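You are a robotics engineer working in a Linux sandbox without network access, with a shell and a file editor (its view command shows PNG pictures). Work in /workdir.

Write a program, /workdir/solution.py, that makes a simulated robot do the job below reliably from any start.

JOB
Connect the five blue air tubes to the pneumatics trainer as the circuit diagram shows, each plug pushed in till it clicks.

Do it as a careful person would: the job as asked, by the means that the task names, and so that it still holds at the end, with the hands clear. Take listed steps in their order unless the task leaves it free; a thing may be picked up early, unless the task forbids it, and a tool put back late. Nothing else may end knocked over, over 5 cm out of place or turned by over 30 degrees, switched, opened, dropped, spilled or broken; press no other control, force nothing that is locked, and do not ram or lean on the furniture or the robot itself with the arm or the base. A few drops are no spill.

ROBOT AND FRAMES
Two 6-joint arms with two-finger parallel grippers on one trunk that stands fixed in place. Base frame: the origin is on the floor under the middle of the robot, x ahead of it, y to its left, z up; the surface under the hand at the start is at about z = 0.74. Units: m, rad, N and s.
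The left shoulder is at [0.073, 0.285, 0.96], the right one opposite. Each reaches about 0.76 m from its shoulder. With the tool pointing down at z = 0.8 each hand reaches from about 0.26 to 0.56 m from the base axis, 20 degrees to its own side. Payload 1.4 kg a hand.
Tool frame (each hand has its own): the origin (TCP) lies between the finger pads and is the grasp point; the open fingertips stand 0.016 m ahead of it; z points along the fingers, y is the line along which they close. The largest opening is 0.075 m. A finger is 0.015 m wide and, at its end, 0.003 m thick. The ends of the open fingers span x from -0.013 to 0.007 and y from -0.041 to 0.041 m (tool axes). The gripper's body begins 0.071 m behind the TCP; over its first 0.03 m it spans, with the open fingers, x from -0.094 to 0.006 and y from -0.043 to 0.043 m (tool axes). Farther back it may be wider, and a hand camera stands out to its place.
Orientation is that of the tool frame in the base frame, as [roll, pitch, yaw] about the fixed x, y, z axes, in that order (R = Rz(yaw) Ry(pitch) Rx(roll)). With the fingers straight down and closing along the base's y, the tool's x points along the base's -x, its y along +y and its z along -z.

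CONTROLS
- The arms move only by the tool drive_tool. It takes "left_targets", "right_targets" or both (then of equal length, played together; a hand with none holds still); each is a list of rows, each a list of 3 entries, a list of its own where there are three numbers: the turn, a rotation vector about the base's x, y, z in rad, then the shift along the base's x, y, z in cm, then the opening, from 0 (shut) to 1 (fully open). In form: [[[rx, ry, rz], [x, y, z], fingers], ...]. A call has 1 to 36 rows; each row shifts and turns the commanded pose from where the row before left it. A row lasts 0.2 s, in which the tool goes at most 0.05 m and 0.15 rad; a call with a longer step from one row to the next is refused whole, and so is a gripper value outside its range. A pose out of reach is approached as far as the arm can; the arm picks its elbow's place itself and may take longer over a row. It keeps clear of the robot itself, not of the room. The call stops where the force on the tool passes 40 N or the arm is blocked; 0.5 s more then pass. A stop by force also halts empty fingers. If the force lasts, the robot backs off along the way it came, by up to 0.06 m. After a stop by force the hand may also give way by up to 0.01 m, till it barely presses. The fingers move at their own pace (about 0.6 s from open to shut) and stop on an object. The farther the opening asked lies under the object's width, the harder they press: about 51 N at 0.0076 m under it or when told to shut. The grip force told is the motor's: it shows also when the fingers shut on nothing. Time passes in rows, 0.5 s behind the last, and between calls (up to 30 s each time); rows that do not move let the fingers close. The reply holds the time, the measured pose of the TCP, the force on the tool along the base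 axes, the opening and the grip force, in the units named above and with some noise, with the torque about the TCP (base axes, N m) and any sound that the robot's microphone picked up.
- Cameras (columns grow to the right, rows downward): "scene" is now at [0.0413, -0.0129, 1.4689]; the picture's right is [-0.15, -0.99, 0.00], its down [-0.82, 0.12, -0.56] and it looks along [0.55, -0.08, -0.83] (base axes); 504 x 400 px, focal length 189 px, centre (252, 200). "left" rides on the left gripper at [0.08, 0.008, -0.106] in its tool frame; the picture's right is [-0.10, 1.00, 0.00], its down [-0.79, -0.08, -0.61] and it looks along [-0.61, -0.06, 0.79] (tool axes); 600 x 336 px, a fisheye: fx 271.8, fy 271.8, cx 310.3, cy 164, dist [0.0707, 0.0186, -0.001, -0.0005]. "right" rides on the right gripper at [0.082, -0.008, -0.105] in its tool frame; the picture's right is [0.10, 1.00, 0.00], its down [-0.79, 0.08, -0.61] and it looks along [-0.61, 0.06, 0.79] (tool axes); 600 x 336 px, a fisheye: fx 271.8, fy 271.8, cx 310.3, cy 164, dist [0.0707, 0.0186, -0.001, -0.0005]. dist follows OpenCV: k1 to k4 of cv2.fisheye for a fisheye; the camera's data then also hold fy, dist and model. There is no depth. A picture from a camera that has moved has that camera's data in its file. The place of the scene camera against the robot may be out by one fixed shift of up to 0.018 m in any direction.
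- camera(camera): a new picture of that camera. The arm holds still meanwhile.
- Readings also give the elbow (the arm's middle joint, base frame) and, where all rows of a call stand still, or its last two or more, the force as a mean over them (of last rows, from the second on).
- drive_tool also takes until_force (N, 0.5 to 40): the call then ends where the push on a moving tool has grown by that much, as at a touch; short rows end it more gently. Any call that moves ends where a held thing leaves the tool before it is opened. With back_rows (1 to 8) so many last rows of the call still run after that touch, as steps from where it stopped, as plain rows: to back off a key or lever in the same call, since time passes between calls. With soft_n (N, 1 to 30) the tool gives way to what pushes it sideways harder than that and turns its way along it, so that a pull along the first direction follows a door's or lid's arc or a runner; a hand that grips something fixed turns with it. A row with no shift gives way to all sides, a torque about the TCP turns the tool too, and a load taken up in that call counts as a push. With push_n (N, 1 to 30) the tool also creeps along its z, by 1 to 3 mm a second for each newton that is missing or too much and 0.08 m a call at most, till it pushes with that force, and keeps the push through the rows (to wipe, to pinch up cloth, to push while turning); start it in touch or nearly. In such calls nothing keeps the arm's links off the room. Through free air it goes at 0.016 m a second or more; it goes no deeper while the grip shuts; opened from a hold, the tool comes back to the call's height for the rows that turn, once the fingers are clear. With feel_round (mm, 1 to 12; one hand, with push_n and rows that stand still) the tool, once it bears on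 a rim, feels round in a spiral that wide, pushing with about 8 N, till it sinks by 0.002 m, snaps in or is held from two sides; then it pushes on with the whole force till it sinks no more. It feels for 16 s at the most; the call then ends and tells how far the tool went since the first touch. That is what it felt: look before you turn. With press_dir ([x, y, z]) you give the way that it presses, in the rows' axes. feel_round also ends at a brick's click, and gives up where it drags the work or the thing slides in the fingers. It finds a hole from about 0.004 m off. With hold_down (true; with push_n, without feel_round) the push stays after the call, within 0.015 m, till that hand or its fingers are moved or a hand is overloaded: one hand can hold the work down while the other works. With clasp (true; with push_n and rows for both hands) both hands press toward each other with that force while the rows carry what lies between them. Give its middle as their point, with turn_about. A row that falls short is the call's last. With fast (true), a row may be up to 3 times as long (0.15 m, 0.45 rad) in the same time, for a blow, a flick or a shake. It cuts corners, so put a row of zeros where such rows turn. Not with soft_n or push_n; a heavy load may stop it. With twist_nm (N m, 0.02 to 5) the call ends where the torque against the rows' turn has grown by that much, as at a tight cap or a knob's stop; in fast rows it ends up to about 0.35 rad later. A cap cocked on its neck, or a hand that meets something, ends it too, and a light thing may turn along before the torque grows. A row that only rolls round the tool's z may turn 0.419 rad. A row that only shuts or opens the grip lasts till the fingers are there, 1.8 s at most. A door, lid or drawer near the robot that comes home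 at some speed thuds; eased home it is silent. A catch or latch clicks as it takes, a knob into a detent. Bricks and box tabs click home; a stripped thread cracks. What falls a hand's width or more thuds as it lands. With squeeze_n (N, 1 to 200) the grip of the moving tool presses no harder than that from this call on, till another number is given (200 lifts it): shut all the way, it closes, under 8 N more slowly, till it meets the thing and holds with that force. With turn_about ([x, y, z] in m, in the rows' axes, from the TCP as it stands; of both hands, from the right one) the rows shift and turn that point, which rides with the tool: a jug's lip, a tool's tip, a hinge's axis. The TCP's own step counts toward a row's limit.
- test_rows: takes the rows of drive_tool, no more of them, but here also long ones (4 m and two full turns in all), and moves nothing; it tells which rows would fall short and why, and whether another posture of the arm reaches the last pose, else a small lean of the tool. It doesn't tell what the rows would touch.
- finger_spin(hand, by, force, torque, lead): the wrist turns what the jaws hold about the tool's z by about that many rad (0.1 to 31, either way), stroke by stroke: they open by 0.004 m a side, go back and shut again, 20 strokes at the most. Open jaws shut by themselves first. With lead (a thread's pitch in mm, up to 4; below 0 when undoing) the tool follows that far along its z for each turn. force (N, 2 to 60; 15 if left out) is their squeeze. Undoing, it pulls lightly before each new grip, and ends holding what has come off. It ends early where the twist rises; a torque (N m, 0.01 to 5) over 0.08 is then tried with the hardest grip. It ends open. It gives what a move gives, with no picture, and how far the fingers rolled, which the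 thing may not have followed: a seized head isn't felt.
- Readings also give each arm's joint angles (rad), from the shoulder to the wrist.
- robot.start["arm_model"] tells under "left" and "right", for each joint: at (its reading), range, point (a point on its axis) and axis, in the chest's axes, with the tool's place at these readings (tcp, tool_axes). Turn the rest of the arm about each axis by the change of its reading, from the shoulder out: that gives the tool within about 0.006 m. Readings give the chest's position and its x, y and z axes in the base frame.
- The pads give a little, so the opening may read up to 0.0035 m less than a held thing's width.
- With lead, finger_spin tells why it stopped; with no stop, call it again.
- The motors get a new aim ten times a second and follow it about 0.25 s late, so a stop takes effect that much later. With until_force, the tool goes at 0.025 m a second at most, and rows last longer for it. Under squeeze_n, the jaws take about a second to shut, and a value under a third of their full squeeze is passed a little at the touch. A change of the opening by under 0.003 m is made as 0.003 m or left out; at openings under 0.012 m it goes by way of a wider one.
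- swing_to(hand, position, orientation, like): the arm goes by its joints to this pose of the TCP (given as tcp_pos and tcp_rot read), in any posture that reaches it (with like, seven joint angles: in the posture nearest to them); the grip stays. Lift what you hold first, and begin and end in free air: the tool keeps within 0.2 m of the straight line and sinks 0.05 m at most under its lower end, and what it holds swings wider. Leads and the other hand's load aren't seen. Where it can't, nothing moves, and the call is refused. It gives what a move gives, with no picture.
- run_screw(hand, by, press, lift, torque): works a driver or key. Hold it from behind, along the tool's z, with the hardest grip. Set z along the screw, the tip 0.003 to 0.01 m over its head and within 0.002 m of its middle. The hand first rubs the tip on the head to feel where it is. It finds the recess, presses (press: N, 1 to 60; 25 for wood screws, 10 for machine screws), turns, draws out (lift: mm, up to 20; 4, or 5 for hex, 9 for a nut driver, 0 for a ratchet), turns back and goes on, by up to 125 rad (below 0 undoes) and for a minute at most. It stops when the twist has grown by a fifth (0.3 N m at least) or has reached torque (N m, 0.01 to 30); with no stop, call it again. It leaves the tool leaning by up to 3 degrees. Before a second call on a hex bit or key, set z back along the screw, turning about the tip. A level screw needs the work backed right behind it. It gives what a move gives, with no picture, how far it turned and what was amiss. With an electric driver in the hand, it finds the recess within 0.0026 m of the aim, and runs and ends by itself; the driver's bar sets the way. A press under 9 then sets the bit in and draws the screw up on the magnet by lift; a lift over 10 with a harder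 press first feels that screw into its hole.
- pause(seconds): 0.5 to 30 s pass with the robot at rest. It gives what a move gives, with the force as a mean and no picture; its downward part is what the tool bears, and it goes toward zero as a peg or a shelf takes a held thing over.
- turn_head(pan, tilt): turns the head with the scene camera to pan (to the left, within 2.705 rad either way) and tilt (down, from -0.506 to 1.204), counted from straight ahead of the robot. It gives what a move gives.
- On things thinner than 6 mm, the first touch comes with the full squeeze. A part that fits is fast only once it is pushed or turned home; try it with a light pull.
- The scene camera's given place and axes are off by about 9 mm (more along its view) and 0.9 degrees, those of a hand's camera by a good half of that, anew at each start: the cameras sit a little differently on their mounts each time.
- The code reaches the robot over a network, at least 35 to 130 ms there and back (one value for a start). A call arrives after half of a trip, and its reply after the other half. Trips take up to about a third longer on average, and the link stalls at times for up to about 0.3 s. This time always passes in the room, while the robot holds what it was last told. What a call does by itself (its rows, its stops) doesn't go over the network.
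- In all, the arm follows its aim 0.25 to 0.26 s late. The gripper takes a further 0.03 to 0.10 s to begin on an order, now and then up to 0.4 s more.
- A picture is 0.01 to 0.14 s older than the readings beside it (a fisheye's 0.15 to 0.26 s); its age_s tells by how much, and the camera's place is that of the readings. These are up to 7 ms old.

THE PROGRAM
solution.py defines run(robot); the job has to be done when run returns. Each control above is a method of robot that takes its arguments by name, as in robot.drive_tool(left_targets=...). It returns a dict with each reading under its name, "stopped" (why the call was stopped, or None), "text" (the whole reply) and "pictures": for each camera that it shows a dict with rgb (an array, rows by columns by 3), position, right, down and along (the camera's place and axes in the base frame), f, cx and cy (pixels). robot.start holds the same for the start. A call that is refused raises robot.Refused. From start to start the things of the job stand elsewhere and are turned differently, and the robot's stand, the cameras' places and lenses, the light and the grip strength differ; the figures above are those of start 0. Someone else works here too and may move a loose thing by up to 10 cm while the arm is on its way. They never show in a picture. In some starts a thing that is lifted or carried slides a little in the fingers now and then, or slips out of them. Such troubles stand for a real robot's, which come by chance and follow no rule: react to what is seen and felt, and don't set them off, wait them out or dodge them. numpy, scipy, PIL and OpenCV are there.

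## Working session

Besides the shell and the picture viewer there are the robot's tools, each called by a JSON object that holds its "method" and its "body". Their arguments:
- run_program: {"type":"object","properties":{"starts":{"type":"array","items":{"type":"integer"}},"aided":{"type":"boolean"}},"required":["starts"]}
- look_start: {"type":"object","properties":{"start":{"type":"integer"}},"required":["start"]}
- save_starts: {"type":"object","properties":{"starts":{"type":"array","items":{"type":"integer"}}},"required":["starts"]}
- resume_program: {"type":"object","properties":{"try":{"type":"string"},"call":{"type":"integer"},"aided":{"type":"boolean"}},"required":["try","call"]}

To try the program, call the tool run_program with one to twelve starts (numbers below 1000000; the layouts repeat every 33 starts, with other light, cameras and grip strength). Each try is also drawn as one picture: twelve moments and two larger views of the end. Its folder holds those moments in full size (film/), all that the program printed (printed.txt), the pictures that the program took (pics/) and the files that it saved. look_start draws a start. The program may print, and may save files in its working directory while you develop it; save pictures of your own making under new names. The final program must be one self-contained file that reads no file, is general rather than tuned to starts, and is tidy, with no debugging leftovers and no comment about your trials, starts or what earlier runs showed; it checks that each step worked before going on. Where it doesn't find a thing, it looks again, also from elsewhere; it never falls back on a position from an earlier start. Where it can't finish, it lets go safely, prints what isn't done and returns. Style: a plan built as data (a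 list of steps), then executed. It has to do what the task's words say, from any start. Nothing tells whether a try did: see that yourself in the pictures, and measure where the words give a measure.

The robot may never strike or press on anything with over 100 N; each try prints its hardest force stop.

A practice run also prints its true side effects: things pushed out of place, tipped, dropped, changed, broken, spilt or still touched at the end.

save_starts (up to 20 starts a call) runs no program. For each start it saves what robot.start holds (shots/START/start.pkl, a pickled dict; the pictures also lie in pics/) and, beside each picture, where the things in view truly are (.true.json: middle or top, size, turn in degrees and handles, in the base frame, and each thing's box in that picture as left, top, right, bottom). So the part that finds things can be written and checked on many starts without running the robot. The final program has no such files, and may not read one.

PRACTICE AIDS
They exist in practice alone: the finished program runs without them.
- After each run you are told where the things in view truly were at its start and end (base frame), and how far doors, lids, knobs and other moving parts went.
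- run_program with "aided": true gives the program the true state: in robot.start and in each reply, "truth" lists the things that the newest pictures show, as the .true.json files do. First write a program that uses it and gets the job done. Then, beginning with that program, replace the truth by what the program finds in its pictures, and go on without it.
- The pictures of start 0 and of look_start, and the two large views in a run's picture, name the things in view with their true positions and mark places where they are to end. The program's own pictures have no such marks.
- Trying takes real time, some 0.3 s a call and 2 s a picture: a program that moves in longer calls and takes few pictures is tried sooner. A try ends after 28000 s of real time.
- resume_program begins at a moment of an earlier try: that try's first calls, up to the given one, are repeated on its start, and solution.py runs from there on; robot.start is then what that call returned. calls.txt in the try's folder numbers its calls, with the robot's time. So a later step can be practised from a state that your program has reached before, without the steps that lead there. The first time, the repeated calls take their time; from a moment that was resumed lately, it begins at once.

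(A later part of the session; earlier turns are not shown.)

```bash
cd /workdir && cat src/5_job.py src/6_plan.py
```

```text
# ---------------------------------------------------------------- the job

TILTS = {0.3: 0.1, 0.45: 0.0, 0.6: 0.15}
DRAG_TILTS = {0.0: 0.0, 0.35: 0.1}
SURVEY_VIEWS = ((0.12, 0.07, 0.17, 0.05), (0.23, 0.09, 0.18, -0.1),
                (0.23, -0.08, 0.18, -0.1), (0.12, -0.06, 0.17, 0.05))
CARRY_HEIGHT = 0.065
DRAG_COST = 1.3
ATTEMPTS = 12


def describe(pair):
    return " to ".join(PORT_NAMES[port] for port in sorted(pair))


@dataclass
class Wish:
    """A plug that might go into a port next, and the places to which it could be dragged first.

    A tube that hangs off the table is hoisted on the way there.
    """
    plug: Plug
    port: int
    cost: float
    places: list
    doubt: float = 0.0
    hoist: bool = False


class Job:
    """What is known of the trainer and the tubes, and the actions that the plan's steps call."""

    def __init__(self, robot):
        self.robot = robot
        self.arms = [Arm(robot, side) for side in ("left", "right")]
        self.calibration = None
        self.circuit = None
        self.diagram_shots = []
        self.seated = set()
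        self.busy = None
        self.tilts = {}

    @property
    def trainer(self):
        return self.calibration.trainer

    def is_done(self, pair):
        return set(pair) <= self.seated

    def missing(self):
        return [pair for pair in self.circuit if not self.is_done(pair)]

    def landmarks(self):
        """Which ports and dots may serve to place a picture."""
        return np.array([port not in self.seated for port in range(len(PORTS))]
                        + [self.circuit is None] * len(DOTS))

    def use(self, arm):
        """Give the table to one arm; the other waits at the side."""
        if self.busy not in (None, arm):
            self.busy.park()
        self.busy = arm

    def before_trainer(self, distance, y, height, tilt, yaw=0.0):
        """A hand pose at a distance from the ports, a base y and a height over the table."""
        origin = self.trainer[:3, 3]
        heading = self.calibration.values[3]
        x = origin[0] - np.tan(heading) * (y - origin[1]) - distance
        return hand_pose([x, y, origin[2] - PORT_HEIGHT + height], tilt, heading + yaw)

    def locate_trainer(self):
        for arm in self.arms:
            arm.park()
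        for pan, tilt in ((0, 0.95), (0.25, 0.85), (-0.25, 0.85), (0, 0.7)):
            self.robot.turn_head(pan=pan, tilt=tilt)
            self.robot.pause(seconds=0.5)
            trainer = find_trainer(Shot(self.robot.camera(camera="scene")["pictures"]["scene"]))
            if trainer is not None:
                self.calibration = Calibration(trainer, {arm.side: arm.chain.usual for arm in self.arms})
                for arm in self.arms:
                    arm.calibration = self.calibration
                return
        raise Trouble("the trainer is not to be seen")

    def study(self, arm):
        """A picture of the trainer; it is kept if it shows the diagram."""
        shot = arm.look(self.landmarks())
        if sum(landmark >= len(PORTS) for landmark in shot.sighting.landmarks) >= 4:
            self.diagram_shots.append(shot)
        return shot

    def calibrate(self, arm):
        """Look at the trainer from far and near, and at the hand's own fingertips."""
        self.use(arm)
        inner = 0.04 * arm.sign
        outer = np.clip(apply(self.trainer, PORTS[0 if arm.sign > 0 else -1])[1], -0.42, 0.42)
        middle, inward = (inner + outer) / 2, -arm.sign
        views = [(0.17, middle, 0.25, 0.5, 0.15 * inward), (0.13, inner, 0.26, 0.95, 0),
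                 (0.14, outer, 0.13, 0.45, 0.4 * inward), (0.07, outer, 0.07, 0.45, 0),
                 (0.07, middle, 0.07, 0.35, -0.15 * inward), (0.09, inner, 0.07, 0.55, 0.1 * inward),
                 (0.20, middle, 0.07, 0.3, -0.35 * inward)]
        spare = [(0.2, middle, 0.2, 0.1, 0), (0.1, middle, 0.2, 0.7, 0.3 * inward),
                 (0.15, outer, 0.25, 0.2, 0.3 * inward)]
        backdrop, good = 0, 0
        for number, view in enumerate(views + spare):
            if number >= len(views) and good >= len(views) - 1 and arm.side in self.calibration.fingertips:
                return
            target = self.before_trainer(*view)
            if arm.room(target) < 0 or (view[2] < 0.1 and good < 2):
                debug("skip view", number, arm.room(target))
                continue
            arm.travel(target)
            shot = self.study(arm)
            good += len(shot.sighting.landmarks) >= 3
            backdrop = np.maximum(backdrop, shot.rgb.mean(-1))
            tips = find_fingertips(shot, backdrop, arm.camera_in_tool)
            if tips is not None and good:
                self.calibration.add_fingertips(arm.side, shot, arm.camera_in_tool, tips)
        if good < 4 or arm.side not in self.calibration.fingertips:
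            raise Trouble(f"the {arm.side} camera could not be calibrated")

    def read_circuit(self):
        for y, height, tilt in ((0.1, 0.28, 0.9), (0.0, 0.32, 0.8), (0.2, 0.24, 1.0), (None, 0, 0)):
            for shot in self.diagram_shots:
                self.calibration.place(shot)
            self.circuit = read_diagram(self.diagram_shots, self.calibration.board)
            if self.circuit or y is None:
                break
            for arm in self.arms:
                self.use(arm)
                arm.travel(self.before_trainer(0.12, y * arm.sign, height, tilt))
                self.study(arm)
        if not self.circuit:
            raise Trouble("the diagram cannot be read")

    # ------------------------------------------------------------ looking

    def port_frame(self, port):
        return self.trainer @ pose(PORTS[port])

    def arm_for(self, y):
        if self.busy is not None and y * self.busy.sign > -0.04:
            return self.busy
        return self.arms[0 if y > 0 else 1]

    def gaze(self, arm, distance, y, height, tilt):
        """A picture from the given place, or from as near to it as the arm gets."""
        for back in np.arange(0, 1.01, 0.1):
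            target = self.before_trainer(distance + back * (0.2 - distance), y + back * (0.25 * arm.sign - y),
                                         height, tilt + 0.4 * back)
            if arm.room(target, elbow=0.7) > 0.05:
                break
        arm.travel(target)
        return arm.look(self.landmarks())

    def look_around(self, y):
        """Pictures of the table about a base y; a port that twice shows no plug home counts as free."""
        arm = self.arm_for(y)
        self.use(arm)
        arm.rise()
        outermost = self.port_frame(0 if arm.sign > 0 else -1)[1, 3] * arm.sign - 0.04
        outward = np.clip(arm.sign * y, 0.0, max(outermost, 0.1))
        doubtful = {port for port in self.seated if abs(self.port_frame(port)[1, 3] - y) < 0.3}
        for shift in (0.0, 0.03):
            shots = [self.gaze(arm, distance, (outward + aside + shift) * arm.sign, height, tilt)
                     for distance, aside, height, tilt in SURVEY_VIEWS]
            doubtful = {port for port in doubtful if has_come_out(shots, seat_of(self.calibration, port))}
            if not doubtful:
                break
        if doubtful: debug("CAME OUT", doubtful)
        self.seated -= doubtful
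        return shots

    def survey(self, y):
        shots = self.look_around(y)
        scene = Scene(shots, self.calibration, self.seated, [pair for pair in self.circuit if self.is_done(pair)])
        debug_scene(scene)
        return scene

    def inspect(self):
        """Look at every port once more."""
        for port in (7, 2):
            self.look_around(self.port_frame(port)[1, 3])

    # ------------------------------------------------------------ choosing

    def tilts_at(self, arm, port):
        """The tilts with which an arm can push a plug into a port, with their costs."""
        if (arm, port) not in self.tilts:
            rooms = {tilt: arm.room(self.port_frame(port) @ hand_pose([-0.022, 0, 0.011], tilt), elbow=0.6)
                     for tilt in TILTS}
            self.tilts[arm, port] = {tilt: TILTS[tilt] + 4 * max(0.4 - room, 0)
                                     for tilt, room in rooms.items() if room > 0.12}
        return self.tilts[arm, port]

    def landing(self, first, second, spread):
        """Where the free plug lies when its tube runs from the first port in a bow spread by an angle."""
        side = np.sign(PORT_Y[second] - PORT_Y[first])
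        place = [-0.004 - 0.13 * spread, PORT_Y[first] + side * (TUBE_SPAN + 0.07 * spread), PLUG_RADIUS]
        return Plug(apply(self.calibration.table, place), self.calibration.values[3] + side * spread, 0.0)

    def new_tube_wishes(self, scene, pair):
        """Each end of each loose tube, for the port on its side; the leftmost tube is best."""
        free = [plug for plug in scene.loose if scene.is_unused(plug)]
        middles = [np.mean([scene.curve(end)[:15, 1].mean() for end in (plug, scene.partner.get(plug, plug))])
                   for plug in free]
        for plug, middle in zip(free, middles):
            first, second = sorted(pair, reverse=not scene.is_left_end(plug))
            drag = (self.port_frame(first)[1, 3] - plug.centre[1]) * np.sign(second - first)
            obstacles = scene.obstacles(plug, whole_tube=True)
            landings = [self.landing(first, second, np.clip(spread + 8 * drag, 0.1, 1.1)) for spread in (0.2, 0.5)]
            cost = (np.mean([min(crowding(other, obstacles, scene.table), 1.5) for other in landings])
                    + 3 * abs(drag) + 20 * (max(middles) - middle)
                    + 2 * (plug not in scene.partner) + 5 * max(0.5 - plug.score, 0))
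            turned = plug.yaw - np.clip(plug.yaw, -1.2, 1.2) * (abs(plug.yaw) > 0.6)
            y = apply(inverse(scene.table), plug.centre)[1]
            hangs = plug not in scene.partner and apply(inverse(scene.table), scene.curve(plug)[-1])[0] < -0.26
            places = [Plug(apply(scene.table, [x, y + aside, PLUG_RADIUS]), turned, 0.0)
                      for x in ((-0.05,) if hangs else (-0.05, -0.09, -0.13)) for aside in np.linspace(-0.12, 0.12, 9)]
            yield Wish(plug, first, cost, places, doubt=8.0 * hangs, hoist=hangs)

    def other_end_wishes(self, scene, first, second):
        """The free end of the tube that is in the first port."""
        plug = scene.partner.get(scene.seated[first])
        certainty = scene.certainty(scene.seated[first])
        debug("certainty", certainty)
        debug_partner(scene, scene.seated[first], plug)
        if plug:
            places = [self.landing(first, second, spread) for spread in np.linspace(0, 1.2, 9)]
            yield Wish(plug, second, 0.0, places, doubt=0.6 * max(8 - certainty, 0))

    def direct_grasps(self, scene, wish):
        obstacles = scene.obstacles(wish.plug)
        for arm in self.arms:
            grasp = best_grasp(arm, wish.plug, obstacles, scene.table, self.tilts_at(arm, wish.port))
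            if grasp:
                grasp.port = wish.port
                grasp.cost += wish.cost + wish.doubt + 0.2 * (arm is not self.busy)
                yield grasp

    def dragging_grasps(self, scene, wish):
        """Grasps on the plug or its tube that drag the plug to a better place."""
        plug, obstacles = wish.plug, scene.obstacles(wish.plug)
        places = []
        for place in wish.places:
            if np.linalg.norm(place.centre - plug.centre) > 0.022:
                reached = any(self.tilts_at(arm, wish.port) and arm.room(Grasp(arm, place).hand) > 0.05
                              for arm in self.arms)
                distance = abs(place.centre[1] - self.port_frame(wish.port)[1, 3])
                cost = crowding(place, obstacles, scene.table) + (2 * distance if reached else 2 + 10 * distance)
                places.append((cost, place))
        handles = [plug] + [handle for handle, _, _ in scene.handles(plug, 0.024, 0.174)]
        for handle, arm in itertools.product(handles, self.arms):
            grasp = best_grasp(arm, handle, obstacles, scene.table, DRAG_TILTS, [-0.01 * (handle is plug)])
            if grasp is None:
                continue
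            goals = []
            for cost, place in places:
                turn = turn_about(plug.centre, wrapped(place.yaw - plug.yaw) * Z_AXIS)
                goal = shifted(turn @ grasp.hand, (place.centre - plug.centre) * [1, 1, 0] + 0.004 * Z_AXIS)
                goals.append((cost + drag_cost(grasp.hand, goal, obstacles), goal))
            for cost, goal in sorted(goals, key=lambda entry: entry[0])[:5]:
                top = shifted(goal @ pose(turn=rotation(-0.8 * Y_AXIS)), [0, 0.1 * arm.sign, 0.38])
                way = [top, shifted(goal, 0.015 * Z_AXIS)] if wish.hoist else [goal]
                if min(map(arm.room, way)) > 0.02:
                    grasp.way = [shifted(grasp.hand, 0.006 * Z_AXIS)] + way
                    grasp.cost += wish.cost + cost + 14 * np.linalg.norm(handle.centre - plug.centre)
                    yield grasp
                    break

    def fetching_grasps(self, scene, first, second):
        """Grasps far out on the first port's tube that lift its unseen end and lay it before the ports."""
        plug, side = scene.seated[first], np.sign(PORT_Y[second] - PORT_Y[first])
        obstacles = scene.obstacles(plug)
        for (handle, length, heading), arm in itertools.product(scene.handles(plug, 0.15, 0.28), self.arms):
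            grasp = best_grasp(arm, handle, obstacles, scene.table, DRAG_TILTS, [0.0])
            place = apply(scene.table, [-0.13, PORT_Y[first] + side * (length - 0.13), PLUG_RADIUS + 0.012])
            top = place + [0.02, 0, 0.08]
            cost = 25 * abs(length - 0.25) + crowding(Plug(place, side * np.pi / 2, 0.0), obstacles, scene.table)
            for limit in (1.6, 1.2, 0.8) if grasp else ():
                angle = np.clip(wrapped(side * 0.8 - heading), -limit, limit)
                turned = turn_about(handle.centre, angle * Z_AXIS) @ grasp.hand
                way = [shifted(grasp.hand, 0.02 * Z_AXIS), shifted(turned, top - handle.centre),
                       shifted(turned, place - handle.centre)]
                if min(map(arm.room, way)) > 0.02:
                    grasp.way = way
                    grasp.cost += cost - limit
                    yield grasp
                    break

    def choose(self, scene, pair, tried, may_fetch):
        """The best next grasp for a pair of ports; those like the ones already tried cost more."""
        def cost(grasp):
            alike = [other for other in tried if (other.port is None) == (grasp.port is None)]
            near = sum(np.linalg.norm(other.plug.centre - grasp.plug.centre) < 0.012 for other in alike)
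            return grasp.cost + 1.5 * near + (grasp.port is None) * (DRAG_COST + 0.7 * len(alike))

        started = pair[0] in self.seated
        wishes = list(self.other_end_wishes(scene, *pair) if started else self.new_tube_wishes(scene, pair))
        grasps = [grasp for wish in wishes for grasp in self.direct_grasps(scene, wish)]
        for wish in sorted(wishes, key=lambda wish: wish.cost)[:3]:
            if wish.cost + DRAG_COST < min(map(cost, grasps), default=np.inf):
                grasps += self.dragging_grasps(scene, wish)
        if started and may_fetch and not grasps:
            grasps += self.fetching_grasps(scene, *pair)
        debug("options", [(g.arm.side[0], g.port, round(float(g.plug.centre[1]), 3), round(float(cost(g)), 1)) for g in sorted(grasps, key=cost)[:5]])
        return min(grasps, key=cost, default=None)

    # ------------------------------------------------------------ handling

    def reach_for(self, grasp, scene):
        """Bring the open fingers round the grasp's plug or tube; a plug is measured anew on the way."""
        arm, shots = grasp.arm, scene.shots
        arm.opening = grasp.gap / FULL_OPENING
        if arm is not self.busy:
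            self.use(arm)
            x, y = apply(inverse(scene.table), grasp.plug.centre)[0], grasp.plug.centre[1]
            shots = [self.gaze(arm, 0.08 - x, y + aside * arm.sign, 0.15, 0.0) for aside in (0.08, -0.06)]
        hover = grasp.hand @ pose(-0.04 * Z_AXIS)
        arm.travel(shifted(hover, 0.06 * Z_AXIS), hover)
        close_up = arm.look(self.landmarks())
        if grasp.plug in scene.loose:
            plug = fit_plug(shots + [close_up], grasp.plug, scene.table[2, 3])
            still_there = plug_scores([close_up], np.r_[plug.centre, plug.yaw, plug.pitch][None], 2.5)[0]
            debug("refit", (plug.centre - grasp.plug.centre) * 1e3, plug.score, still_there, debug_error(plug.frame))
            if still_there[[DARK, BRASS]].max() < 0.2:
                raise Trouble("the plug is no longer where it was seen")
            grasp.plug = plug
        hand = grasp.hand
        arm.approach(hand @ pose(-0.012 * Z_AXIS), 0.012 * hand[:3, 2], grasp.gap / 2 - PLUG_RADIUS - 0.002)
        arm.glide(shifted(arm.to_read(hand), arm.aim_off), stride=0.005, rest=1)
        debug("at grasp", difference(hand, arm.true) * 1e3)

    def drag(self, grasp):
        grasp.arm.grip(0.003)
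        debug("closed on tube", grasp.arm.gap)
        if grasp.arm.gap < 0.004:
            raise Trouble("the fingers did not close on the tube")
        grasp.arm.carry(*grasp.way)

    def close_on(self, grasp):
        """Grip the plug; returns its frame in the tool's."""
        grasp.arm.grip(0.0)
        debug("closed", grasp.arm.gap, difference(grasp.hand, grasp.arm.true) * 1e3)
        if not grasp.arm.holds_plug:
            raise Trouble("the fingers did not close on the plug")
        held = inverse(grasp.arm.true) @ grasp.plug.frame
        return pose(held[:3, 3] * [1, 0, 1], rotation(np.arctan2(-held[2, 0], held[0, 0]) * Y_AXIS))

    def hand_for(self, held, port, tip):
        """The tool's pose that puts the held plug's tip at a place in a port's frame."""
        return self.port_frame(port) @ pose(tip - PLUG_TIP * X_AXIS) @ inverse(held)

    def see_held(self, arm, held, weights):
        shot = arm.look(self.landmarks(), holding=True)
        frame, scores = fit_held_plug(shot, arm.true @ held, weights)
        debug("held", arm.gap, debug_error(arm.true @ held), debug_error(frame), scores)
        if not arm.holds_plug or scores.max() < 0.4:
            raise Trouble("the plug has slipped")
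        return inverse(arm.true) @ frame

    def over_table(self, port):
        """The hand's pose in which the held plug is seen against the table."""
        place = apply(self.port_frame(port), [-0.14, 0, CARRY_HEIGHT + 0.015 - PORT_HEIGHT])
        return hand_pose(place, 0.3, self.calibration.values[3])

    def present(self, arm, held, port):
        """See how the plug sits in the fingers, then bring it before the port."""
        for _ in range(3):
            arm.carry(self.over_table(port))
            arm.glide(rest=1)
            held = self.see_held(arm, held, [0.4, 0.25, 0.35])
            arm.carry(self.hand_for(held, port, [-0.035, 0, 0.012]))
            arm.travel(self.hand_for(held, port, [-0.012, 0, 0]), stride=0.015)
            again = self.see_held(arm, held, [0, 0.4, 0.6])
            if np.linalg.norm(apply(again, COLLAR * X_AXIS) - apply(held, COLLAR * X_AXIS)) < 0.002:
                break
        return held

    def push_home(self, arm, held, port):
        """Push firmly, and once more if the plug moved in without a click; tells whether it clicked."""
        along, clicks, start = self.port_frame(port)[:3, 0], arm.clicks, arm.read
        for force in (22, 26):
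            ran = arm.press(shifted(arm.read, 0.003 * along), apply(held, PLUG_TIP * X_AXIS), along,
                            [5, force, force, force, 5])
            debug("pulse", force, (arm.read - start)[:3, 3] * 1e3, arm.clicks > clicks)
            if arm.clicks > clicks or not ran or (arm.read - start)[:3, 3] @ along < 0.001:
                break
        return arm.clicks > clicks

    def insert(self, arm, held, port):
        """Feel for the port's mouth and push; tells whether the plug clicked."""
        frame, tip, clicks = self.port_frame(port), apply(held, PLUG_TIP * X_AXIS), arm.clicks
        along = frame[:3, 0]

        def tip_place():
            return apply(inverse(frame) @ arm.true, tip)

        search = TipSearch(unit(tip_place() - (inverse(frame) @ arm.true @ arm.camera_in_tool)[:3, 3]))
        for _ in range(4):
            aim = search.best_aim()
            arm.approach(self.hand_for(held, port, aim - 0.002 * X_AXIS), 0.010 * along, 0.001, 3)
            arm.press(arm.to_read(self.hand_for(held, port, aim)), tip, along, [1.5, 3, 5, 5])
            touch = tip_place()
            search.touched(touch)
            debug("probe", aim * 1e3, touch * 1e3, search.chance(touch))
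            if search.chance(touch) > 0.35:
                self.push_home(arm, held, port)
                search.missed(touch)
            if arm.clicks == clicks:
                arm.glide(arm.read, shifted(arm.read, -(0.015 + max(tip_place()[0], 0)) * along), stride=0.02)
            if arm.clicks > clicks:
                return True
            if not arm.holds_plug:
                raise Trouble("the plug has slipped")
            arm.travel(self.hand_for(held, port, aim - 0.012 * X_AXIS))
        return False

    def deliver(self, grasp):
        """Take the plug to its port and push it home; if that fails it is laid back where it was."""
        arm, port, table = grasp.arm, grasp.port, self.calibration.table
        held = self.close_on(grasp)
        stands_in_port = np.linalg.norm(grasp.plug.centre - seat_of(self.calibration, port).centre) < 0.008
        if stands_in_port and self.push_home(arm, held, port):
            return
        x, _, height = apply(inverse(table), grasp.plug.centre)
        raised = shifted(arm.true, 0.015 * Z_AXIS if height < 0.035 else -0.025 * grasp.plug.axis)
        lifted = shifted(arm.true, [min(-0.05 - x, 0), 0, max(CARRY_HEIGHT - height, 0.02)])
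        try:
            arm.carry(raised, lifted)
            for _ in range(3):
                held = self.present(arm, held, port)
                if self.insert(arm, held, port):
                    return
            raise Trouble(f"the plug does not go into {PORT_NAMES[port]}")
        except Trouble:
            if arm.gap > 0.002:
                back = shifted(arm.read, min(-0.06 - apply(inverse(table), arm.true[:3, 3])[0], 0) * X_AXIS)
                arm.glide(back, arm.to_read(lifted), arm.to_read(shifted(raised, -0.01 * Z_AXIS)), stride=0.02)
            raise

    def let_go(self, arm, gap=0.024):
        arm.glide(arm.read, stride=0.02, rest=1)
        arm.grip(gap)
        arm.glide(arm.read @ pose(-0.05 * Z_AXIS), stride=0.02)
        arm.rise()

    def plug_in(self, pair):
        """Bring one more plug into one of the pair's ports."""
        started = self.seated & set(pair)
        pair = sorted(pair, key=lambda port: port not in started)
        home = self.landing(*pair, 0.0).centre[1] if started else apply(self.trainer, PORTS[pair].mean(0))[1]
        elsewhere = itertools.cycle([home - 0.08, home + 0.08] + ([home] if started else [-0.3, 0.3, 0.0]))
        y, tried, misses = home, [], 0
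        for _ in range(ATTEMPTS):
            scene = self.survey(y)
            if self.seated & set(pair) != started:
                return
            grasp = self.choose(scene, pair, tried, may_fetch=misses > 0)
            if grasp is None:
                debug("no grasp")
                y, misses = next(elsewhere), misses + 1
                continue
            debug("GRASP", pair, grasp.arm.side, grasp.port, apply(inverse(scene.table), grasp.plug.centre), grasp.plug.yaw, grasp.tilt, grasp.place, grasp.gap, grasp.cost, grasp.way and (len(grasp.way), difference(grasp.hand, grasp.way[-1]).round(2)))
            if abs(grasp.plug.centre[1] - y) > 0.25:
                y = grasp.plug.centre[1]
                continue
            tried.append(grasp)
            try:
                self.reach_for(grasp, scene)
                if grasp.port is None:
                    self.drag(grasp)
                else:
                    self.deliver(grasp)
                    self.seated.add(grasp.port)
                    return
            except Trouble as trouble:
                debug("TROUBLE", trouble)
                print(f"While connecting {describe(pair)}: {trouble}")
            finally:
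                self.let_go(grasp.arm, min(grasp.gap, 0.024))
        raise Trouble("no plug could be brought in")

    def connect(self, pair):
        for _ in range(5):
            if self.is_done(pair):
                return
            self.plug_in(pair)
        if not self.is_done(pair):
            raise Trouble("the plugs do not stay in")


# ---------------------------------------------------------------- the plan

ROUNDS = 3


@dataclass
class Step:
    name: str
    action: callable
    arguments: tuple = ()


def preparing_steps(job):
    return ([Step("find the trainer", job.locate_trainer)]
            + [Step(f"calibrate the {arm.side} camera", job.calibrate, (arm,)) for arm in job.arms]
            + [Step("read the diagram", job.read_circuit)])


def connecting_steps(job):
    """The missing tubes from left to right, a short one before a long one that spans it."""
    return ([Step(f"connect {describe(pair)}", job.connect, (pair,)) for pair in sorted(job.missing(), key=max)]
            + [Step("inspect the plugs", job.inspect)])


def leaving_steps(job):
    return [Step(f"clear the {arm.side} hand", arm.park) for arm in job.arms]


def execute(step, robot):
    """Carry out one step; tells whether it worked."""
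    try:
        step.action(*step.arguments)
    except (Trouble, robot.Refused, ValueError) as reason:
        print(f"Could not {step.name}: {reason}")
        return False
    return True


def run(robot):
    job = Job(robot)
    debug_job(job)
    prepared = all(execute(step, robot) for step in preparing_steps(job))
    for _ in range(ROUNDS):
        if prepared and job.missing():
            for step in connecting_steps(job):
                execute(step, robot)
    for step in leaving_steps(job):
        execute(step, robot)
    if not prepared:
        print("Not done: no tube is connected.")
    elif job.missing():
        print("Not done:", ", ".join(map(describe, job.missing())))
    else:
        print("All five tubes are connected.")
```

```bash
cd /workdir && cat src/0_base.py src/3_arm.py src/9_debug.py
```

```text
"""Connect five air tubes to a pneumatics trainer as its circuit diagram shows.

The hand cameras are first calibrated on the trainer's ports, which also
locates the trainer.  The diagram is read and turned into a list of steps.
Each step finds a plug, takes it, measures how it sits in the fingers and
pushes it into its port until the click is heard.

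Poses are 4 x 4 matrices in the base frame; units are m, rad and N.  A "read"
pose is what the motors report, a "true" pose is the calibrated one.
"""
import itertools
from dataclasses import dataclass, field

import cv2
import numpy as np

TABLE_HEIGHT = 0.74

# The trainer's frame: origin in the mouth of the air port, x into the ports, z up.
PORT_NAMES = ("air", "valve 1", "valve 2", "valve 4", "yellow IN", "yellow OUT",
              "green IN", "green OUT", "cylinder A", "cylinder B")
PORT_COLOURS = ("red", "grey", "grey", "grey", "yellow", "yellow", "green", "green", "grey", "grey")
PORT_Y = -np.array([0, 0.080, 0.125, 0.170, 0.2427, 0.2877, 0.3577, 0.4027, 0.4732, 0.5972])
PORTS = np.column_stack([0 * PORT_Y, PORT_Y, 0 * PORT_Y])
PORT_HEIGHT = 0.045
SIDE_ROOM = 0.18

# The diagram repeats the row of ports, smaller, on a board that leans back.
DIAGRAM_SCALE = 0.6015
DIAGRAM_LEAN = np.radians(30)
DOTS = DIAGRAM_SCALE * (PORTS - (PORTS[0] + PORTS[-1]) / 2)

# A plug along its axis, from its middle toward its tip.
PLUG_RADIUS, COLLAR_RADIUS = 0.006, 0.0055
PLUG_REAR, COLLAR, COLLAR_END, BODY_END, PLUG_TIP = -0.021, -0.0165, -0.012, 0.012, 0.021
TUBE_RADIUS = 0.003
TUBE_LENGTH = 0.364
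TUBE_SPAN = 0.087
SEATED = -0.011

FULL_OPENING = 0.075
FINGERTIP = np.array([0.005, 0.0398, 0.016])
FINGER_OUTLINE = np.array([[0.0055, 0.0454, -0.0114], [0.0055, 0.0407, 0.016],
                           [0.005, 0.0379, 0.016], [-0.0055, 0.0379, 0.016],
                           [-0.0125, 0.0379, 0.0085], [-0.0135, 0.0379, -0.0114]])
HAND_OUTLINE = np.array([[-0.094, -0.06, -0.09], [-0.094, 0.06, -0.09], [0, -0.06, -0.09],
                         [0, 0.06, -0.09], [0.1, -0.025, -0.11], [0.1, 0.025, -0.11]])

X_AXIS, Y_AXIS, Z_AXIS = np.eye(3)


class Trouble(Exception):
    """A step did not work out."""


# ---------------------------------------------------------------- geometry

def unit(vector):
    return vector / np.linalg.norm(vector, axis=-1, keepdims=True)


def rotation(vector):
    return cv2.Rodrigues(np.array(vector, float))[0]


def rotation_vector(matrix):
    return cv2.Rodrigues(np.array(matrix, float))[0].ravel()


def orthonormal(matrix):
    left, _, right = np.linalg.svd(np.array(matrix, float))
    return left @ right


def pose(position=(0, 0, 0), turn=np.eye(3)):
    result = np.eye(4)
    result[:3, :3], result[:3, 3] = turn, position
    return result


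def inverse(frame):
    return pose(-frame[:3, :3].T @ frame[:3, 3], frame[:3, :3].T)


def apply(frame, points):
    return np.asarray(points) @ frame[:3, :3].T + frame[:3, 3]


def shifted(frame, offset):
    return pose(offset) @ frame


def turn_about(point, vector):
    turn = rotation(vector)
    return pose(point - turn @ point, turn)


def difference(start, end):
    """Shift and rotation vector from one pose to another, as six numbers."""
    return np.r_[end[:3, 3] - start[:3, 3], rotation_vector(end[:3, :3] @ start[:3, :3].T)]


def advanced(frame, step):
    return pose(frame[:3, 3] + step[:3], rotation(step[3:]) @ frame[:3, :3])


def hand_pose(position, tilt, yaw=0.0):
    """Fingers down, then tilted so that they point ahead along the given yaw."""
    return pose(position, rotation(yaw * Z_AXIS) @ rotation((np.pi - tilt) * Y_AXIS))


def direction(yaw, pitch=0.0):
    return np.stack([np.cos(yaw) * np.cos(pitch), np.sin(yaw) * np.cos(pitch),
                     np.sin(pitch) + 0 * yaw], axis=-1)


def wrapped(angle):
    return (angle + np.pi) % (2 * np.pi) - np.pi


def jacobian(function, values, step=1e-5):
    base = function(values)
    columns = [(function(values + delta) - base) / step for delta in step * np.eye(len(values))]
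    return base, np.column_stack(columns)


@dataclass
class Posture:
    """Where the joints are, roughly what gravity puts on them, and how they shift the tool."""
    points: np.ndarray
    axes: np.ndarray
    torques: np.ndarray
    levers: np.ndarray


class Chain:
    """Kinematics of one arm."""

    def __init__(self, model, chest):
        self.live = [j for j, axis in enumerate(model["axis"]) if np.any(axis)]
        self.zero = np.array(model["at"])[self.live]
        self.limits = np.array(model["range"])[self.live]
        self.points = apply(chest, np.array(model["point"])[self.live])
        self.axes = unit(np.array(model["axis"])[self.live] @ chest[:3, :3].T)
        self.tool = chest @ pose(model["tcp"], orthonormal(model["tool_axes"]).T)
        usual = hand_pose([0.4, 0.3 * np.sign(self.points[0, 1]), 0.85], 0.0)
        self.usual = self.posture(self.solve(usual)[0])

    def forward(self, angles):
        """The tool's pose, and a point on and the axis of every joint."""
        motion, points, axes = np.eye(4), [], []
        for point, axis, angle in zip(self.points, self.axes, angles - self.zero):
            points.append(apply(motion, point))
            axes.append(motion[:3, :3] @ axis)
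            motion = motion @ turn_about(point, axis * angle)
        return motion @ self.tool, np.array(points), np.array(axes)

    def jacobian(self, angles, point):
        _, points, axes = self.forward(angles)
        return np.vstack([np.cross(axes, point - points).T, axes.T])

    def solve(self, target):
        """Joint angles for a pose, and how far the tool then stays from it."""
        angles = self.zero.copy()
        now, wanted = (frame[:3, 3] - self.points[0] for frame in (self.tool, target))
        angles[0] += self.axes[0, 2] * wrapped(np.arctan2(wanted[1], wanted[0])
                                               - np.arctan2(now[1], now[0]))
        weights = np.repeat([1, 0.2], 3)
        for _ in range(30):
            tool, points, axes = self.forward(angles)
            error = weights * difference(tool, target)
            if np.linalg.norm(error) < 2e-5:
                break
            slope = weights[:, None] * np.vstack([np.cross(axes, tool[:3, 3] - points).T, axes.T])
            step = np.linalg.solve(slope.T @ slope + 1e-4 * np.eye(6), slope.T @ error)
            angles = np.clip(angles + step / max(1, abs(step).max() / 0.5), *self.limits.T)
        return angles, np.linalg.norm(error)

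    def posture(self, angles):
        tool, points, axes = self.forward(angles)
        centres = np.array([points[1:3].mean(0), points[2:4].mean(0), points[4], points[5],
                            apply(tool, [-0.03, 0, -0.09])])
        weights = -9.81 * np.outer([1.2, 1.0, 0.45, 0.4, 0.7], Z_AXIS)
        torques = [axes[j] @ np.cross(centres - points[j], weights)[max(j - 1, 0):].sum(0)
                   for j in range(6)]
        return Posture(points, axes, np.array(torques), np.cross(axes, tool[:3, 3] - points).T)


# ---------------------------------------------------------------- pictures

class Camera:
    """The lens of one picture and its pose: as read, and as best known (`frame`)."""

    def __init__(self, picture):
        self.centre = np.array([picture["cx"], picture["cy"]])
        self.focal = np.array([picture["f"], picture.get("fy", picture["f"])])
        self.distortion = picture["dist"] if picture.get("model") == "fisheye" else None
        axes = orthonormal([picture["right"], picture["down"], picture["along"]]).T
        self.read_frame = self.frame = pose(picture["position"], axes)

    def pixels(self, points, frame=None):
        x, y, z = np.moveaxis(apply(inverse(self.frame if frame is None else frame), points), -1, 0)
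        if self.distortion is None:
            scale = 1 / np.maximum(z, 1e-3)
        else:
            radius = np.hypot(x, y) + 1e-12
            scale = self._bent(np.arctan2(radius, z)) / radius
        return self.centre + self.focal * np.stack([x * scale, y * scale], axis=-1)

    def _bent(self, angle):
        return angle * np.polyval(np.r_[self.distortion[::-1], 1], angle ** 2)

    def rays(self, pixels):
        flat = (np.asarray(pixels) - self.centre) / self.focal
        radius = np.linalg.norm(flat, axis=-1, keepdims=True) + 1e-12
        angle = np.arctan(radius)
        if self.distortion is not None:
            angles = np.linspace(0, 1.6, 800)
            angle = np.interp(radius, self._bent(angles), angles)
        local = np.concatenate([flat / radius * np.sin(angle), np.cos(angle)], axis=-1)
        return local @ self.frame[:3, :3].T


class Shot(Camera):
    """A picture; one of a hand camera also gets its sighting and colour layers."""

    def __init__(self, picture):
        super().__init__(picture)
        self.rgb = np.asarray(picture["rgb"], np.float32)
        self.sighting = self.layers = None

    def sample(self, image, points, outside=0.0):
        return sample(image, self.pixels(points), outside)


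def sample(image, pixels, outside=0.0):
    """Bilinear samples of an image at an array of (column, row) places."""
    flat = np.asarray(pixels, np.float32).reshape(-1, 2)
    padded = np.vstack([flat, np.zeros((1024 - len(flat) % 1024, 2), np.float32)])
    values = cv2.remap(image, padded.reshape(-1, 1024, 2), None, cv2.INTER_LINEAR,
                       borderValue=(outside,) * 4)
    values = values.reshape((len(padded),) + image.shape[2:])[:len(flat)]
    return values.reshape(np.shape(pixels)[:-1] + image.shape[2:])


def plane_grid(frame, rows, columns, step):
    """Points of a frame's xy plane: x runs with the rows, y with the columns."""
    x, y = np.meshgrid(np.arange(*rows, step), np.arange(*columns, step), indexing="ij")
    return apply(frame, np.stack([x, y, 0 * x], axis=-1))


def blurred(image, sigma):
    return cv2.GaussianBlur(image, (0, 0), sigma)


def blueness(rgb):
    return (rgb[..., 2] - rgb[..., 0]) / (rgb.sum(-1) + 30)


def ring_samples(image, radius, count=8):
    """The image as seen from `count` places on a circle about each pixel."""
    size = image.shape[::-1]
    return np.array([cv2.warpAffine(image, np.c_[np.eye(2), radius * direction(angle)[:2]], size,
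                                    borderMode=cv2.BORDER_REPLICATE)
                     for angle in np.arange(count) * 2 * np.pi / count])


def peaks(image, allowed, spacing):
    """Local maxima as (column, row) with sub-pixel precision, the highest first."""
    top = (image >= cv2.dilate(image, np.ones((spacing, spacing), np.uint8))) & allowed
    rows, columns = np.add(np.nonzero(top[1:-1, 1:-1]), 1)
    middle = image[rows, columns]

    def vertex(before, after):
        return 0.5 * (before - after) / np.minimum(before - 2 * middle + after, -1e-9)

    places = np.column_stack([columns + vertex(image[rows, columns - 1], image[rows, columns + 1]),
                              rows + vertex(image[rows - 1, columns], image[rows + 1, columns])])
    return places[np.argsort(-middle)]


# ---------------------------------------------------------------- the arms

class Arm:
    """One arm: keeps track of its commanded pose and moves it in true coordinates."""

    STIFFNESS = np.array([80, 80, 80, 11, 10, 10])
    FRICTION_MISS = np.repeat([0.004, 0.02], 3)
    MAX_ROWS = 36

    def __init__(self, robot, side):
        self.robot, self.side = robot, side
        self.sign = 1 if side == "left" else -1
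        chest = pose(robot.start["chest position"], orthonormal(robot.start["chest axes"]).T)
        self.chain = Chain(robot.start["arm_model"][side], chest)
        self.calibration = None
        self.play = np.zeros(6)
        self.aim_off = np.zeros(3)
        self.opening = 1.0
        self.clicks = 0
        self._note(robot.start)
        self.command = self.read
        self.camera_in_tool = inverse(self.read) @ Camera(robot.start["pictures"][side]).read_frame

    def _note(self, reply):
        roll, pitch, yaw = reply[f"{self.side}_tcp_rot"]
        turn = rotation(yaw * Z_AXIS) @ rotation(pitch * Y_AXIS) @ rotation(roll * X_AXIS)
        self.read = pose(reply[f"{self.side}_tcp_pos"], turn)
        self.angles = np.array(reply[f"{self.side}_joint angles"])[self.chain.live]
        self.gap = reply[f"{self.side}_opening"]
        self.clicks += "snap" in reply.get("text", "")

    def _bend(self, angles):
        if self.calibration is None:
            return np.eye(4)
        return self.calibration.bend(self.side, self.chain.posture(angles), self.play)

    @property
    def true(self):
        return self._bend(self.angles) @ self.read

    @property
    def holds_plug(self):
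        return self.opening == 0 and 0.008 < self.gap < 0.0125

    def to_read(self, target):
        """The reading at which the tool truly has the given pose."""
        read = target
        for _ in range(3):
            read = inverse(self._bend(self.chain.solve(read)[0])) @ target
        return read

    def room(self, target, elbow=0.3):
        """Least distance of a joint from its limits at a true pose; below 0 out of reach.

        The elbow counts as at its limit when it is bent by the given angle.
        """
        angles, error = self.chain.solve(inverse(self._bend(self.chain.solve(target)[0])) @ target)
        low, high = self.chain.limits.T
        margins = np.minimum(angles - np.r_[low[:2], elbow, low[3:]], high - angles)
        return margins.min() if error < 5e-4 else -1 - error

    def glide(self, *commands, stride=0.045, rest=0, ease=False):
        """Straight moves through commanded poses, then rows at rest; tells whether all ran."""
        poses = [self.command]
        for command in commands:
            start, step = poses[-1], difference(poses[-1], command)
            count = int(max(np.linalg.norm(step[:3]) / stride, np.linalg.norm(step[3:]) / 0.145)) + 1
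            poses += [advanced(start, step * (k + 1) / count) for k in range(count)]
        if ease:
            poses[-1:] = [advanced(poses[-2], share * difference(*poses[-2:])) for share in (0.6, 0.9, 1)]
        poses += poses[-1:] * rest
        steps = [difference(start, end) for start, end in zip(poses, poses[1:])]
        rows = [[step[3:].tolist(), (100 * step[:3]).tolist(), self.opening] for step in steps]
        for first in range(0, len(rows), self.MAX_ROWS):
            batch = rows[first:first + self.MAX_ROWS]
            reply = self.robot.drive_tool(**{f"{self.side}_targets": batch})
            self._note(reply)
            self.command = self.read if reply["stopped"] else poses[first + len(batch)]
            if reply["stopped"]:
                debug("stopped", self.side, reply["stopped"])
                return False
        return True

    def travel(self, *targets, stride=0.035):
        """Move through true poses in free air and come to rest gently.

        A miss beyond what friction explains means that the command is not where it is thought to be.
        """
        reads = [self.to_read(target) for target in targets]
        for _ in range(5):
            if self.glide(*reads, stride=stride, rest=1, ease=True):
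                miss = difference(reads[-1], self.read)
                excess = miss - np.clip(miss, -self.FRICTION_MISS, self.FRICTION_MISS)
                self.command = advanced(self.command, 0.7 * excess)
                if (abs(excess) < self.FRICTION_MISS).all():
                    return
                debug("resync", miss * 1e3)
            reads = reads[-1:]
        raise Trouble(f"the {self.side} hand does not get where it should")

    def carry(self, *targets):
        """Move what the hand holds in short stages, and no farther once it is lost or caught."""
        for target in targets:
            start, step = self.command, difference(self.command, self.to_read(target))
            count = int(max(np.linalg.norm(step[:3]) / 0.032, np.linalg.norm(step[3:]) / 0.28)) + 1
            for stage in range(1, count + 1):
                if not self.glide(advanced(start, step * stage / count), stride=0.017) or self.gap < 0.002:
                    raise Trouble("the fingers have lost their hold")
                debug("  lag", (self.command - self.read)[:3, 3] * 1e3)
                if np.linalg.norm((self.command - self.read)[:3, 3]) > 0.02:
                    raise Trouble("the tube is caught")

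    def approach(self, target, way, tolerance, tries=4):
        """Come to a true pose along the vector `way`, again if the tool ends off that line.

        The joints stick, so each try is aimed off by a part of the errors so far.
        """
        read, along = self.to_read(target), unit(way)
        for _ in range(tries):
            aim = shifted(read, self.aim_off)
            self.glide(shifted(aim, -way), stride=0.01)
            self.glide(aim, stride=0.004, rest=1)
            error = (read - self.read)[:3, 3]
            debug("  approach", error * 1e3)
            self.aim_off = np.clip(self.aim_off + 0.5 * error, -0.004, 0.004)
            if np.linalg.norm(np.cross(error, along)) < tolerance:
                return

    def press(self, read, point, along, forces):
        """Press with a point of the tool by aiming the soft joints past a read pose.

        The force runs through the given values, as fast as the rows allow; tells whether all ran.
        """
        angles = self.chain.solve(read)[0]
        give = along @ self.chain.jacobian(angles, apply(read, point))[:3] / self.STIFFNESS
        base = inverse(self.chain.forward(angles)[0]) @ read

        def aim(force):
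            return shifted(self.chain.forward(angles + force * give)[0] @ base, self.aim_off)

        step = difference(aim(0), aim(1))
        per_row = min(0.046 / np.linalg.norm(step[:3]), 0.14 / np.linalg.norm(step[3:]))
        ramps = [np.linspace(start, end, int(abs(end - start) / per_row) + 2)[1:]
                 for start, end in zip(forces, forces[1:])]
        return self.glide(*map(aim, np.concatenate([forces[:1], *ramps])), stride=0.049)

    def grip(self, width):
        self.opening = float(width / FULL_OPENING)
        self.glide(rest=2)

    def look(self, wanted, holding=False):
        """A picture of the hand camera, placed by the landmarks that it shows."""
        picture = self.robot.camera(camera=self.side)["pictures"][self.side]
        shot = Shot(picture)
        shot.sighting = Sighting(self.side, Camera(picture), self.chain.posture(self.angles))
        self.calibration.learn(shot, wanted)
        self.play = self.calibration.play(shot.sighting)
        free = gripper_mask(shot, self.camera_in_tool @ self.calibration.mount(self.side), self.gap)
        shot.layers = colour_layers(shot, self.calibration.table, free)
        if holding:
            shot.layers[..., SEEN] = 1
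        return shot

    def rise(self):
        """Straight up until the hand is clear of the trainer."""
        if self.true[2, 3] < TABLE_HEIGHT + 0.1:
            self.glide(shifted(self.read, (TABLE_HEIGHT + 0.12 - self.true[2, 3]) * Z_AXIS), stride=0.03)

    def park(self):
        self.rise()
        self.travel(hand_pose([0.27, 0.42 * self.sign, 1.0], 0.0))




ROBOT = None
def debug(*items):
    with np.printoptions(suppress=True, precision=3, linewidth=200):
        text=' '.join(str(np.array(i) if isinstance(i, list) and i and isinstance(i[0], (float, np.floating)) else (round(float(i), 4) if isinstance(i, (float, np.floating)) else (i.round(1) if isinstance(i,np.ndarray) and i.dtype.kind=='f' and abs(i).max()>1.01 else i))) for i in items)
    if ROBOT is None: print(text)
    else: ROBOT.note(text)
def true_plugs():
    return [t for t in (getattr(ROBOT,'truth',None) or []) if t['name']=='tube plug']
def debug_error(frame):
    T=true_plugs()
    if not T: return None
    t=min(T,key=lambda t:np.linalg.norm(t['centre']-frame[:3,3]))
    return np.r_[(frame[:3,3]-t['centre'])*1e3,(np.degrees(np.arctan2(frame[1,0],frame[0,0]))-t['yaw'])%180-90,np.degrees(np.arcsin(frame[2,0])),t['tilt']-90]
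def debug_scene(scene):
    if ROBOT is not None: ROBOT.scene(scene)
def debug_partner(scene,seated,plug):
    T=true_plugs()
    if len(T)%2 or not T: return plug
    i=int(np.argmin([np.linalg.norm(t['centre']-seated.centre) for t in T])); c=np.array(T[i^1]['centre'])
    right=min(scene.loose,key=lambda p:np.linalg.norm(p.centre-c),default=None)
    if right is None or np.linalg.norm(right.centre-c)>0.012: debug('PARTNER NOT FOUND',c); return plug
    debug('partner','ok' if right is plug else 'WRONG',(c-seated.centre)*1e3,np.degrees(right.yaw))
    return right
JOB=None
def debug_job(job):
    global JOB
    JOB=job
```

```bash
cd /workdir && ls runs/036_start1017 && ls runs/036_start1017/pics | head -80 && head -c 3500 runs/036_start1017/calls.txt; echo; head -30 runs/036_start1017/printed.txt; cat lib.py; df -h /workdir | tail -1; ps aux | grep -i mem | head
```

```text
calls.txt
film
film.png
pics
printed.txt
solution.py
000_left.json
000_left.png
000_right.json
000_right.png
000_scene.json
000_scene.png
006_scene.json
006_scene.png
008_left.json
008_left.png
011_left.json
011_left.png
013_left.json
013_left.png
016_left.json
016_left.png
018_left.json
018_left.png
021_left.json
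021_left.png
023_left.json
023_left.png
028_right.json
028_right.png
031_right.json
031_right.png
033_right.json
033_right.png
036_right.json
036_right.png
038_right.json
038_right.png
040_right.json
040_right.png
043_right.json
043_right.png
048_left.json
048_left.png
050_left.json
050_left.png
052_left.json
052_left.png
055_left.json
055_left.png
058_left.json
058_left.png
072_left.json
072_left.png
078_left.json
078_left.png
10002_right.json
10002_right.png
10004_right.json
10004_right.png
10006_right.json
10006_right.png
10008_right.json
10008_right.png
10011_left.json
10011_left.png
10013_left.json
10013_left.png
10015_left.json
10015_left.png
10043_left.json
10043_left.png
10048_left.json
10048_left.png
10080_left.json
10080_left.png
10085_left.json
10085_left.png
10117_left.json
10117_left.png
10122_left.json
10122_left.png
10158_right.json
10158_right.png
10160_right.json
10160_right.png
1 2.6 s drive_tool
2 6.2 s drive_tool
3 7.5 s turn_head
4 8.7 s pause
5 8.8 s camera
6 11.5 s drive_tool
7 11.7 s camera
8 14.5 s drive_tool
9 14.6 s camera
10 18.5 s drive_tool
11 18.7 s camera
12 20.8 s drive_tool
13 20.9 s camera
14 23.7 s drive_tool
15 23.8 s camera
16 26.5 s drive_tool
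17 26.6 s camera
18 29.4 s drive_tool
19 29.6 s camera
20 30.8 s drive_tool
21 33.6 s drive_tool
22 36.9 s drive_tool
23 37.0 s camera
24 39.4 s drive_tool
25 39.5 s camera
26 42.1 s drive_tool
27 42.2 s camera
28 44.4 s drive_tool
29 44.5 s camera
30 46.5 s drive_tool
31 46.6 s camera
32 48.7 s drive_tool
33 48.8 s camera
34 51.0 s drive_tool
35 51.2 s camera
36 52.4 s drive_tool
37 55.9 s drive_tool
38 58.3 s drive_tool
39 58.5 s camera
40 60.7 s drive_tool
41 60.8 s camera
42 63.1 s drive_tool
43 63.3 s camera
44 65.4 s drive_tool
45 65.6 s camera
46 70.5 s drive_tool
47 70.6 s camera
48 71.8 s drive_tool
49 73.5 s drive_tool
50 75.0 s drive_tool
51 76.6 s drive_tool
52 77.7 s drive_tool
53 78.8 s drive_tool
54 79.8 s drive_tool
55 80.9 s drive_tool
56 82.0 s drive_tool
57 83.0 s drive_tool
58 83.9 s drive_tool
59 84.1 s camera
60 85.3 s drive_tool
61 86.4 s drive_tool
62 87.5 s drive_tool
63 89.2 s drive_tool
64 89.3 s camera
65 90.3 s drive_tool
66 91.7 s drive_tool
67 92.6 s drive_tool
68 94.0 s drive_tool
69 95.5 s drive_tool
70 96.8 s drive_tool
71 98.2 s drive_tool
72 99.2 s drive_tool
73 100.6 s drive_tool
74 101.6 s drive_tool
75 103.2 s drive_tool
76 104.3 s drive_tool
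77 105.7 s drive_tool
78 107.2 s drive_tool
79 108.4 s drive_tool
80 109.9 s drive_tool
81 111.0 s drive_tool
82 112.4 s drive_tool
83 113.8 s drive_tool
84 115.3 s drive_tool
85 116.7 s drive_tool
86 117.6 s drive_tool
87 119.1 s drive_tool
88 120.6 s drive_tool
89 122.0 s drive_tool
90 123.5 s drive_tool
91 124.6 s drive_tool
92 125.6 s drive_tool
93 126.7 s drive_tool
94 127.8 s drive_tool
95 128.6 s drive_tool
96 128.8 s camera
97 129.9 s drive_tool
98 131.0 s drive_tool
99 132.1 s drive_tool
100 133.8 s drive_tool
101 133.9 s camera
102 134.9 s drive_tool
103 136.3 s drive_tool
104 137.8 s drive_tool
105 139.1 s drive_tool
106 140.5 s drive_tool
107 141.4 s drive_tool
108 142.9 s drive_tool
109 144.4 s drive_tool
110 145.7 s drive_tool
111 147.2 s drive_tool
112 148.2 s drive_tool
113 149.7 s drive_tool
114 151.1 s drive_tool
115 152.8 s drive_tool
116 154.2 s drive_tool
117 155.1 s drive_tool
118 156.6 s drive_tool
119 158.0 s drive_tool
120 159.5 s drive_tool
121 160.9 s drive_tool
122 162.0 s drive_tool
123 163.0 s drive_tool
124 164.1 s drive_tool
125 165.1 s drive_tool
126 166.0 s drive_tool
127 166.1 s camera
128 167.3 s drive_tool
129 168.4 s drive_tool
130 169.4 s drive_tool
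131 171.1 s drive_tool
132 171.2 s camera
133 172.2 s drive_tool
134 173.7 s drive_tool
135 175.1 s drive_tool
136 176.3 s drive_tool
137 177.8 s drive_tool
138 178.7 s drive_tool
139 180.2 s drive_tool
140 181.0 s drive_tool
141 182.4 s drive_tool
142 183.5 s drive_tool
143 184.9 s drive_tool
144 186.4 s drive_tool
145 187.7 s drive_tool
146 189.1 s drive_tool
147 190.2 s drive_tool
148 191.7 s drive_tool
149 193.2 s drive_tool
150 194.8 s drive_tool
151 196.2 s drive_tool
152 197.1 s drive_tool
153 198.5 s drive_tool
154 200.0 s drive_tool
155 201.5 s drive_tool
156 202.9 s drive_tool
157 205.0 s drive_tool
158 206.0 s drive_tool
159 207.3 s drive_tool
160 208.5 s drive_tool
161 209.6 s drive_tool
162 211.4 s drive_tool
163 211.6 s camera
164 213.8 s drive_tool
165 213.9 s camera
166 216.
While connecting air to valve 1: the plug does not go into valve 1
While connecting air to valve 1: the plug does not go into air
While connecting air to valve 1: the plug does not go into valve 1
While connecting air to valve 1: the plug does not go into air
While connecting air to valve 1: the plug does not go into valve 1
While connecting air to valve 1: the plug does not go into air
While connecting air to valve 1: the plug does not go into valve 1
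While connecting air to valve 1: the plug does not go into valve 1
While connecting air to valve 1: the fingers did not close on the tube
While connecting air to valve 1: the plug does not go into air
Could not connect air to valve 1: no plug could be brought in
While connecting valve 4 to yellow IN: the plug does not go into yellow IN
While connecting valve 4 to yellow IN: the plug does not go into yellow IN
While connecting valve 4 to yellow IN: the plug does not go into yellow IN
While connecting valve 4 to yellow IN: the fingers did not close on the tube
While connecting valve 4 to yellow IN: the plug does not go into yellow IN
While connecting valve 4 to yellow IN: the fingers did not close on the tube
While connecting valve 4 to yellow IN: the plug does not go into yellow IN
While connecting valve 4 to yellow IN: the plug does not go into yellow IN
Could not connect valve 4 to yellow IN: no plug could be brought in
While connecting valve 2 to green IN: the plug does not go into green IN
While connecting valve 2 to green IN: the plug does not go into green IN
While connecting valve 2 to green IN: the plug does not go into green IN
While connecting valve 2 to green IN: the plug does not go into green IN
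While connecting valve 2 to green IN: the plug does not go into green IN
While connecting valve 2 to green IN: the plug does not go into green IN
While connecting valve 2 to green IN: the plug does not go into green IN
While connecting valve 2 to green IN: the tube is caught
While connecting valve 2 to green IN: the plug does not go into green IN
While connecting valve 2 to green IN: the plug does not go into green IN
import numpy as np, cv2, pickle, json, glob
from scipy.spatial.transform import Rotation as Ro
from scipy.optimize import least_squares
def camR(p):
    R=np.array([p['right'],p['down'],p['along']],float).T
    u,_,vt=np.linalg.svd(R); return u@vt
def proj_c(p,X):
    X=np.atleast_2d(X)
    if p.get('model')=='fisheye':
        r=np.hypot(X[:,0],X[:,1])+1e-12; t=np.arctan2(r,X[:,2]); k=p['dist']
        td=t*(1+k[0]*t**2+k[1]*t**4+k[2]*t**6+k[3]*t**8)
        return np.c_[p['cx']+p['f']*td*X[:,0]/r,p['cy']+p['fy']*td*X[:,1]/r]
    return np.c_[p['cx']+p['f']*X[:,0]/X[:,2],p['cy']+p['f']*X[:,1]/X[:,2]]
def proj(p,X,R=None,t=None):
    R=camR(p) if R is None else R; t=p['position'] if t is None else t
    return proj_c(p,(np.atleast_2d(X)-t)@R)
def ray_c(p,uv):
    uv=np.atleast_2d(uv).astype(float)
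    x=(uv[:,0]-p['cx'])/p['f']; y=(uv[:,1]-p['cy'])/p.get('fy',p['f'])
    if p.get('model')=='fisheye':
        td=np.hypot(x,y)+1e-12; t=td.copy(); k=p['dist']
        for _ in range(20): t=td/(1+k[0]*t**2+k[1]*t**4+k[2]*t**6+k[3]*t**8)
        return np.c_[np.sin(t)*x/td,np.sin(t)*y/td,np.cos(t)]
    d=np.c_[x,y,np.ones_like(x)]; return d/np.linalg.norm(d,axis=1)[:,None]
def loadpic(path):
    p=json.load(open(path[:-4]+'.json')); p={k:(np.array(v) if isinstance(v,list) else v) for k,v in p.items()}
    p['rgb']=cv2.imread(path)[:,:,::-1].copy(); return p
def save(name,rgb,z=1,flip=False):
    im=rgb[::-1,::-1] if flip else rgb
    im=np.ascontiguousarray(im[:,:,::-1]) if im.ndim==3 else np.ascontiguousarray(im)
    if z!=1: im=cv2.resize(im,None,fx=z,fy=z,interpolation=cv2.INTER_CUBIC)
    cv2.imwrite('/workdir/v/'+name+'.png',im)
def grid(ims,n):
    ims=list(ims)
    while len(ims)%n: ims.append(np.zeros_like(ims[0]))
    return np.vstack([np.hstack(ims[i:i+n]) for i in range(0,len(ims),n)])
/dev/vda        252G   11G   71G  13% /
USER       PID %CPU %MEM    VSZ   RSS TTY      STAT START   TIME COMMAND
agent     2904  0.0  0.0   4320  2712 ?        S    00:40   0:00 grep -i mem
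```

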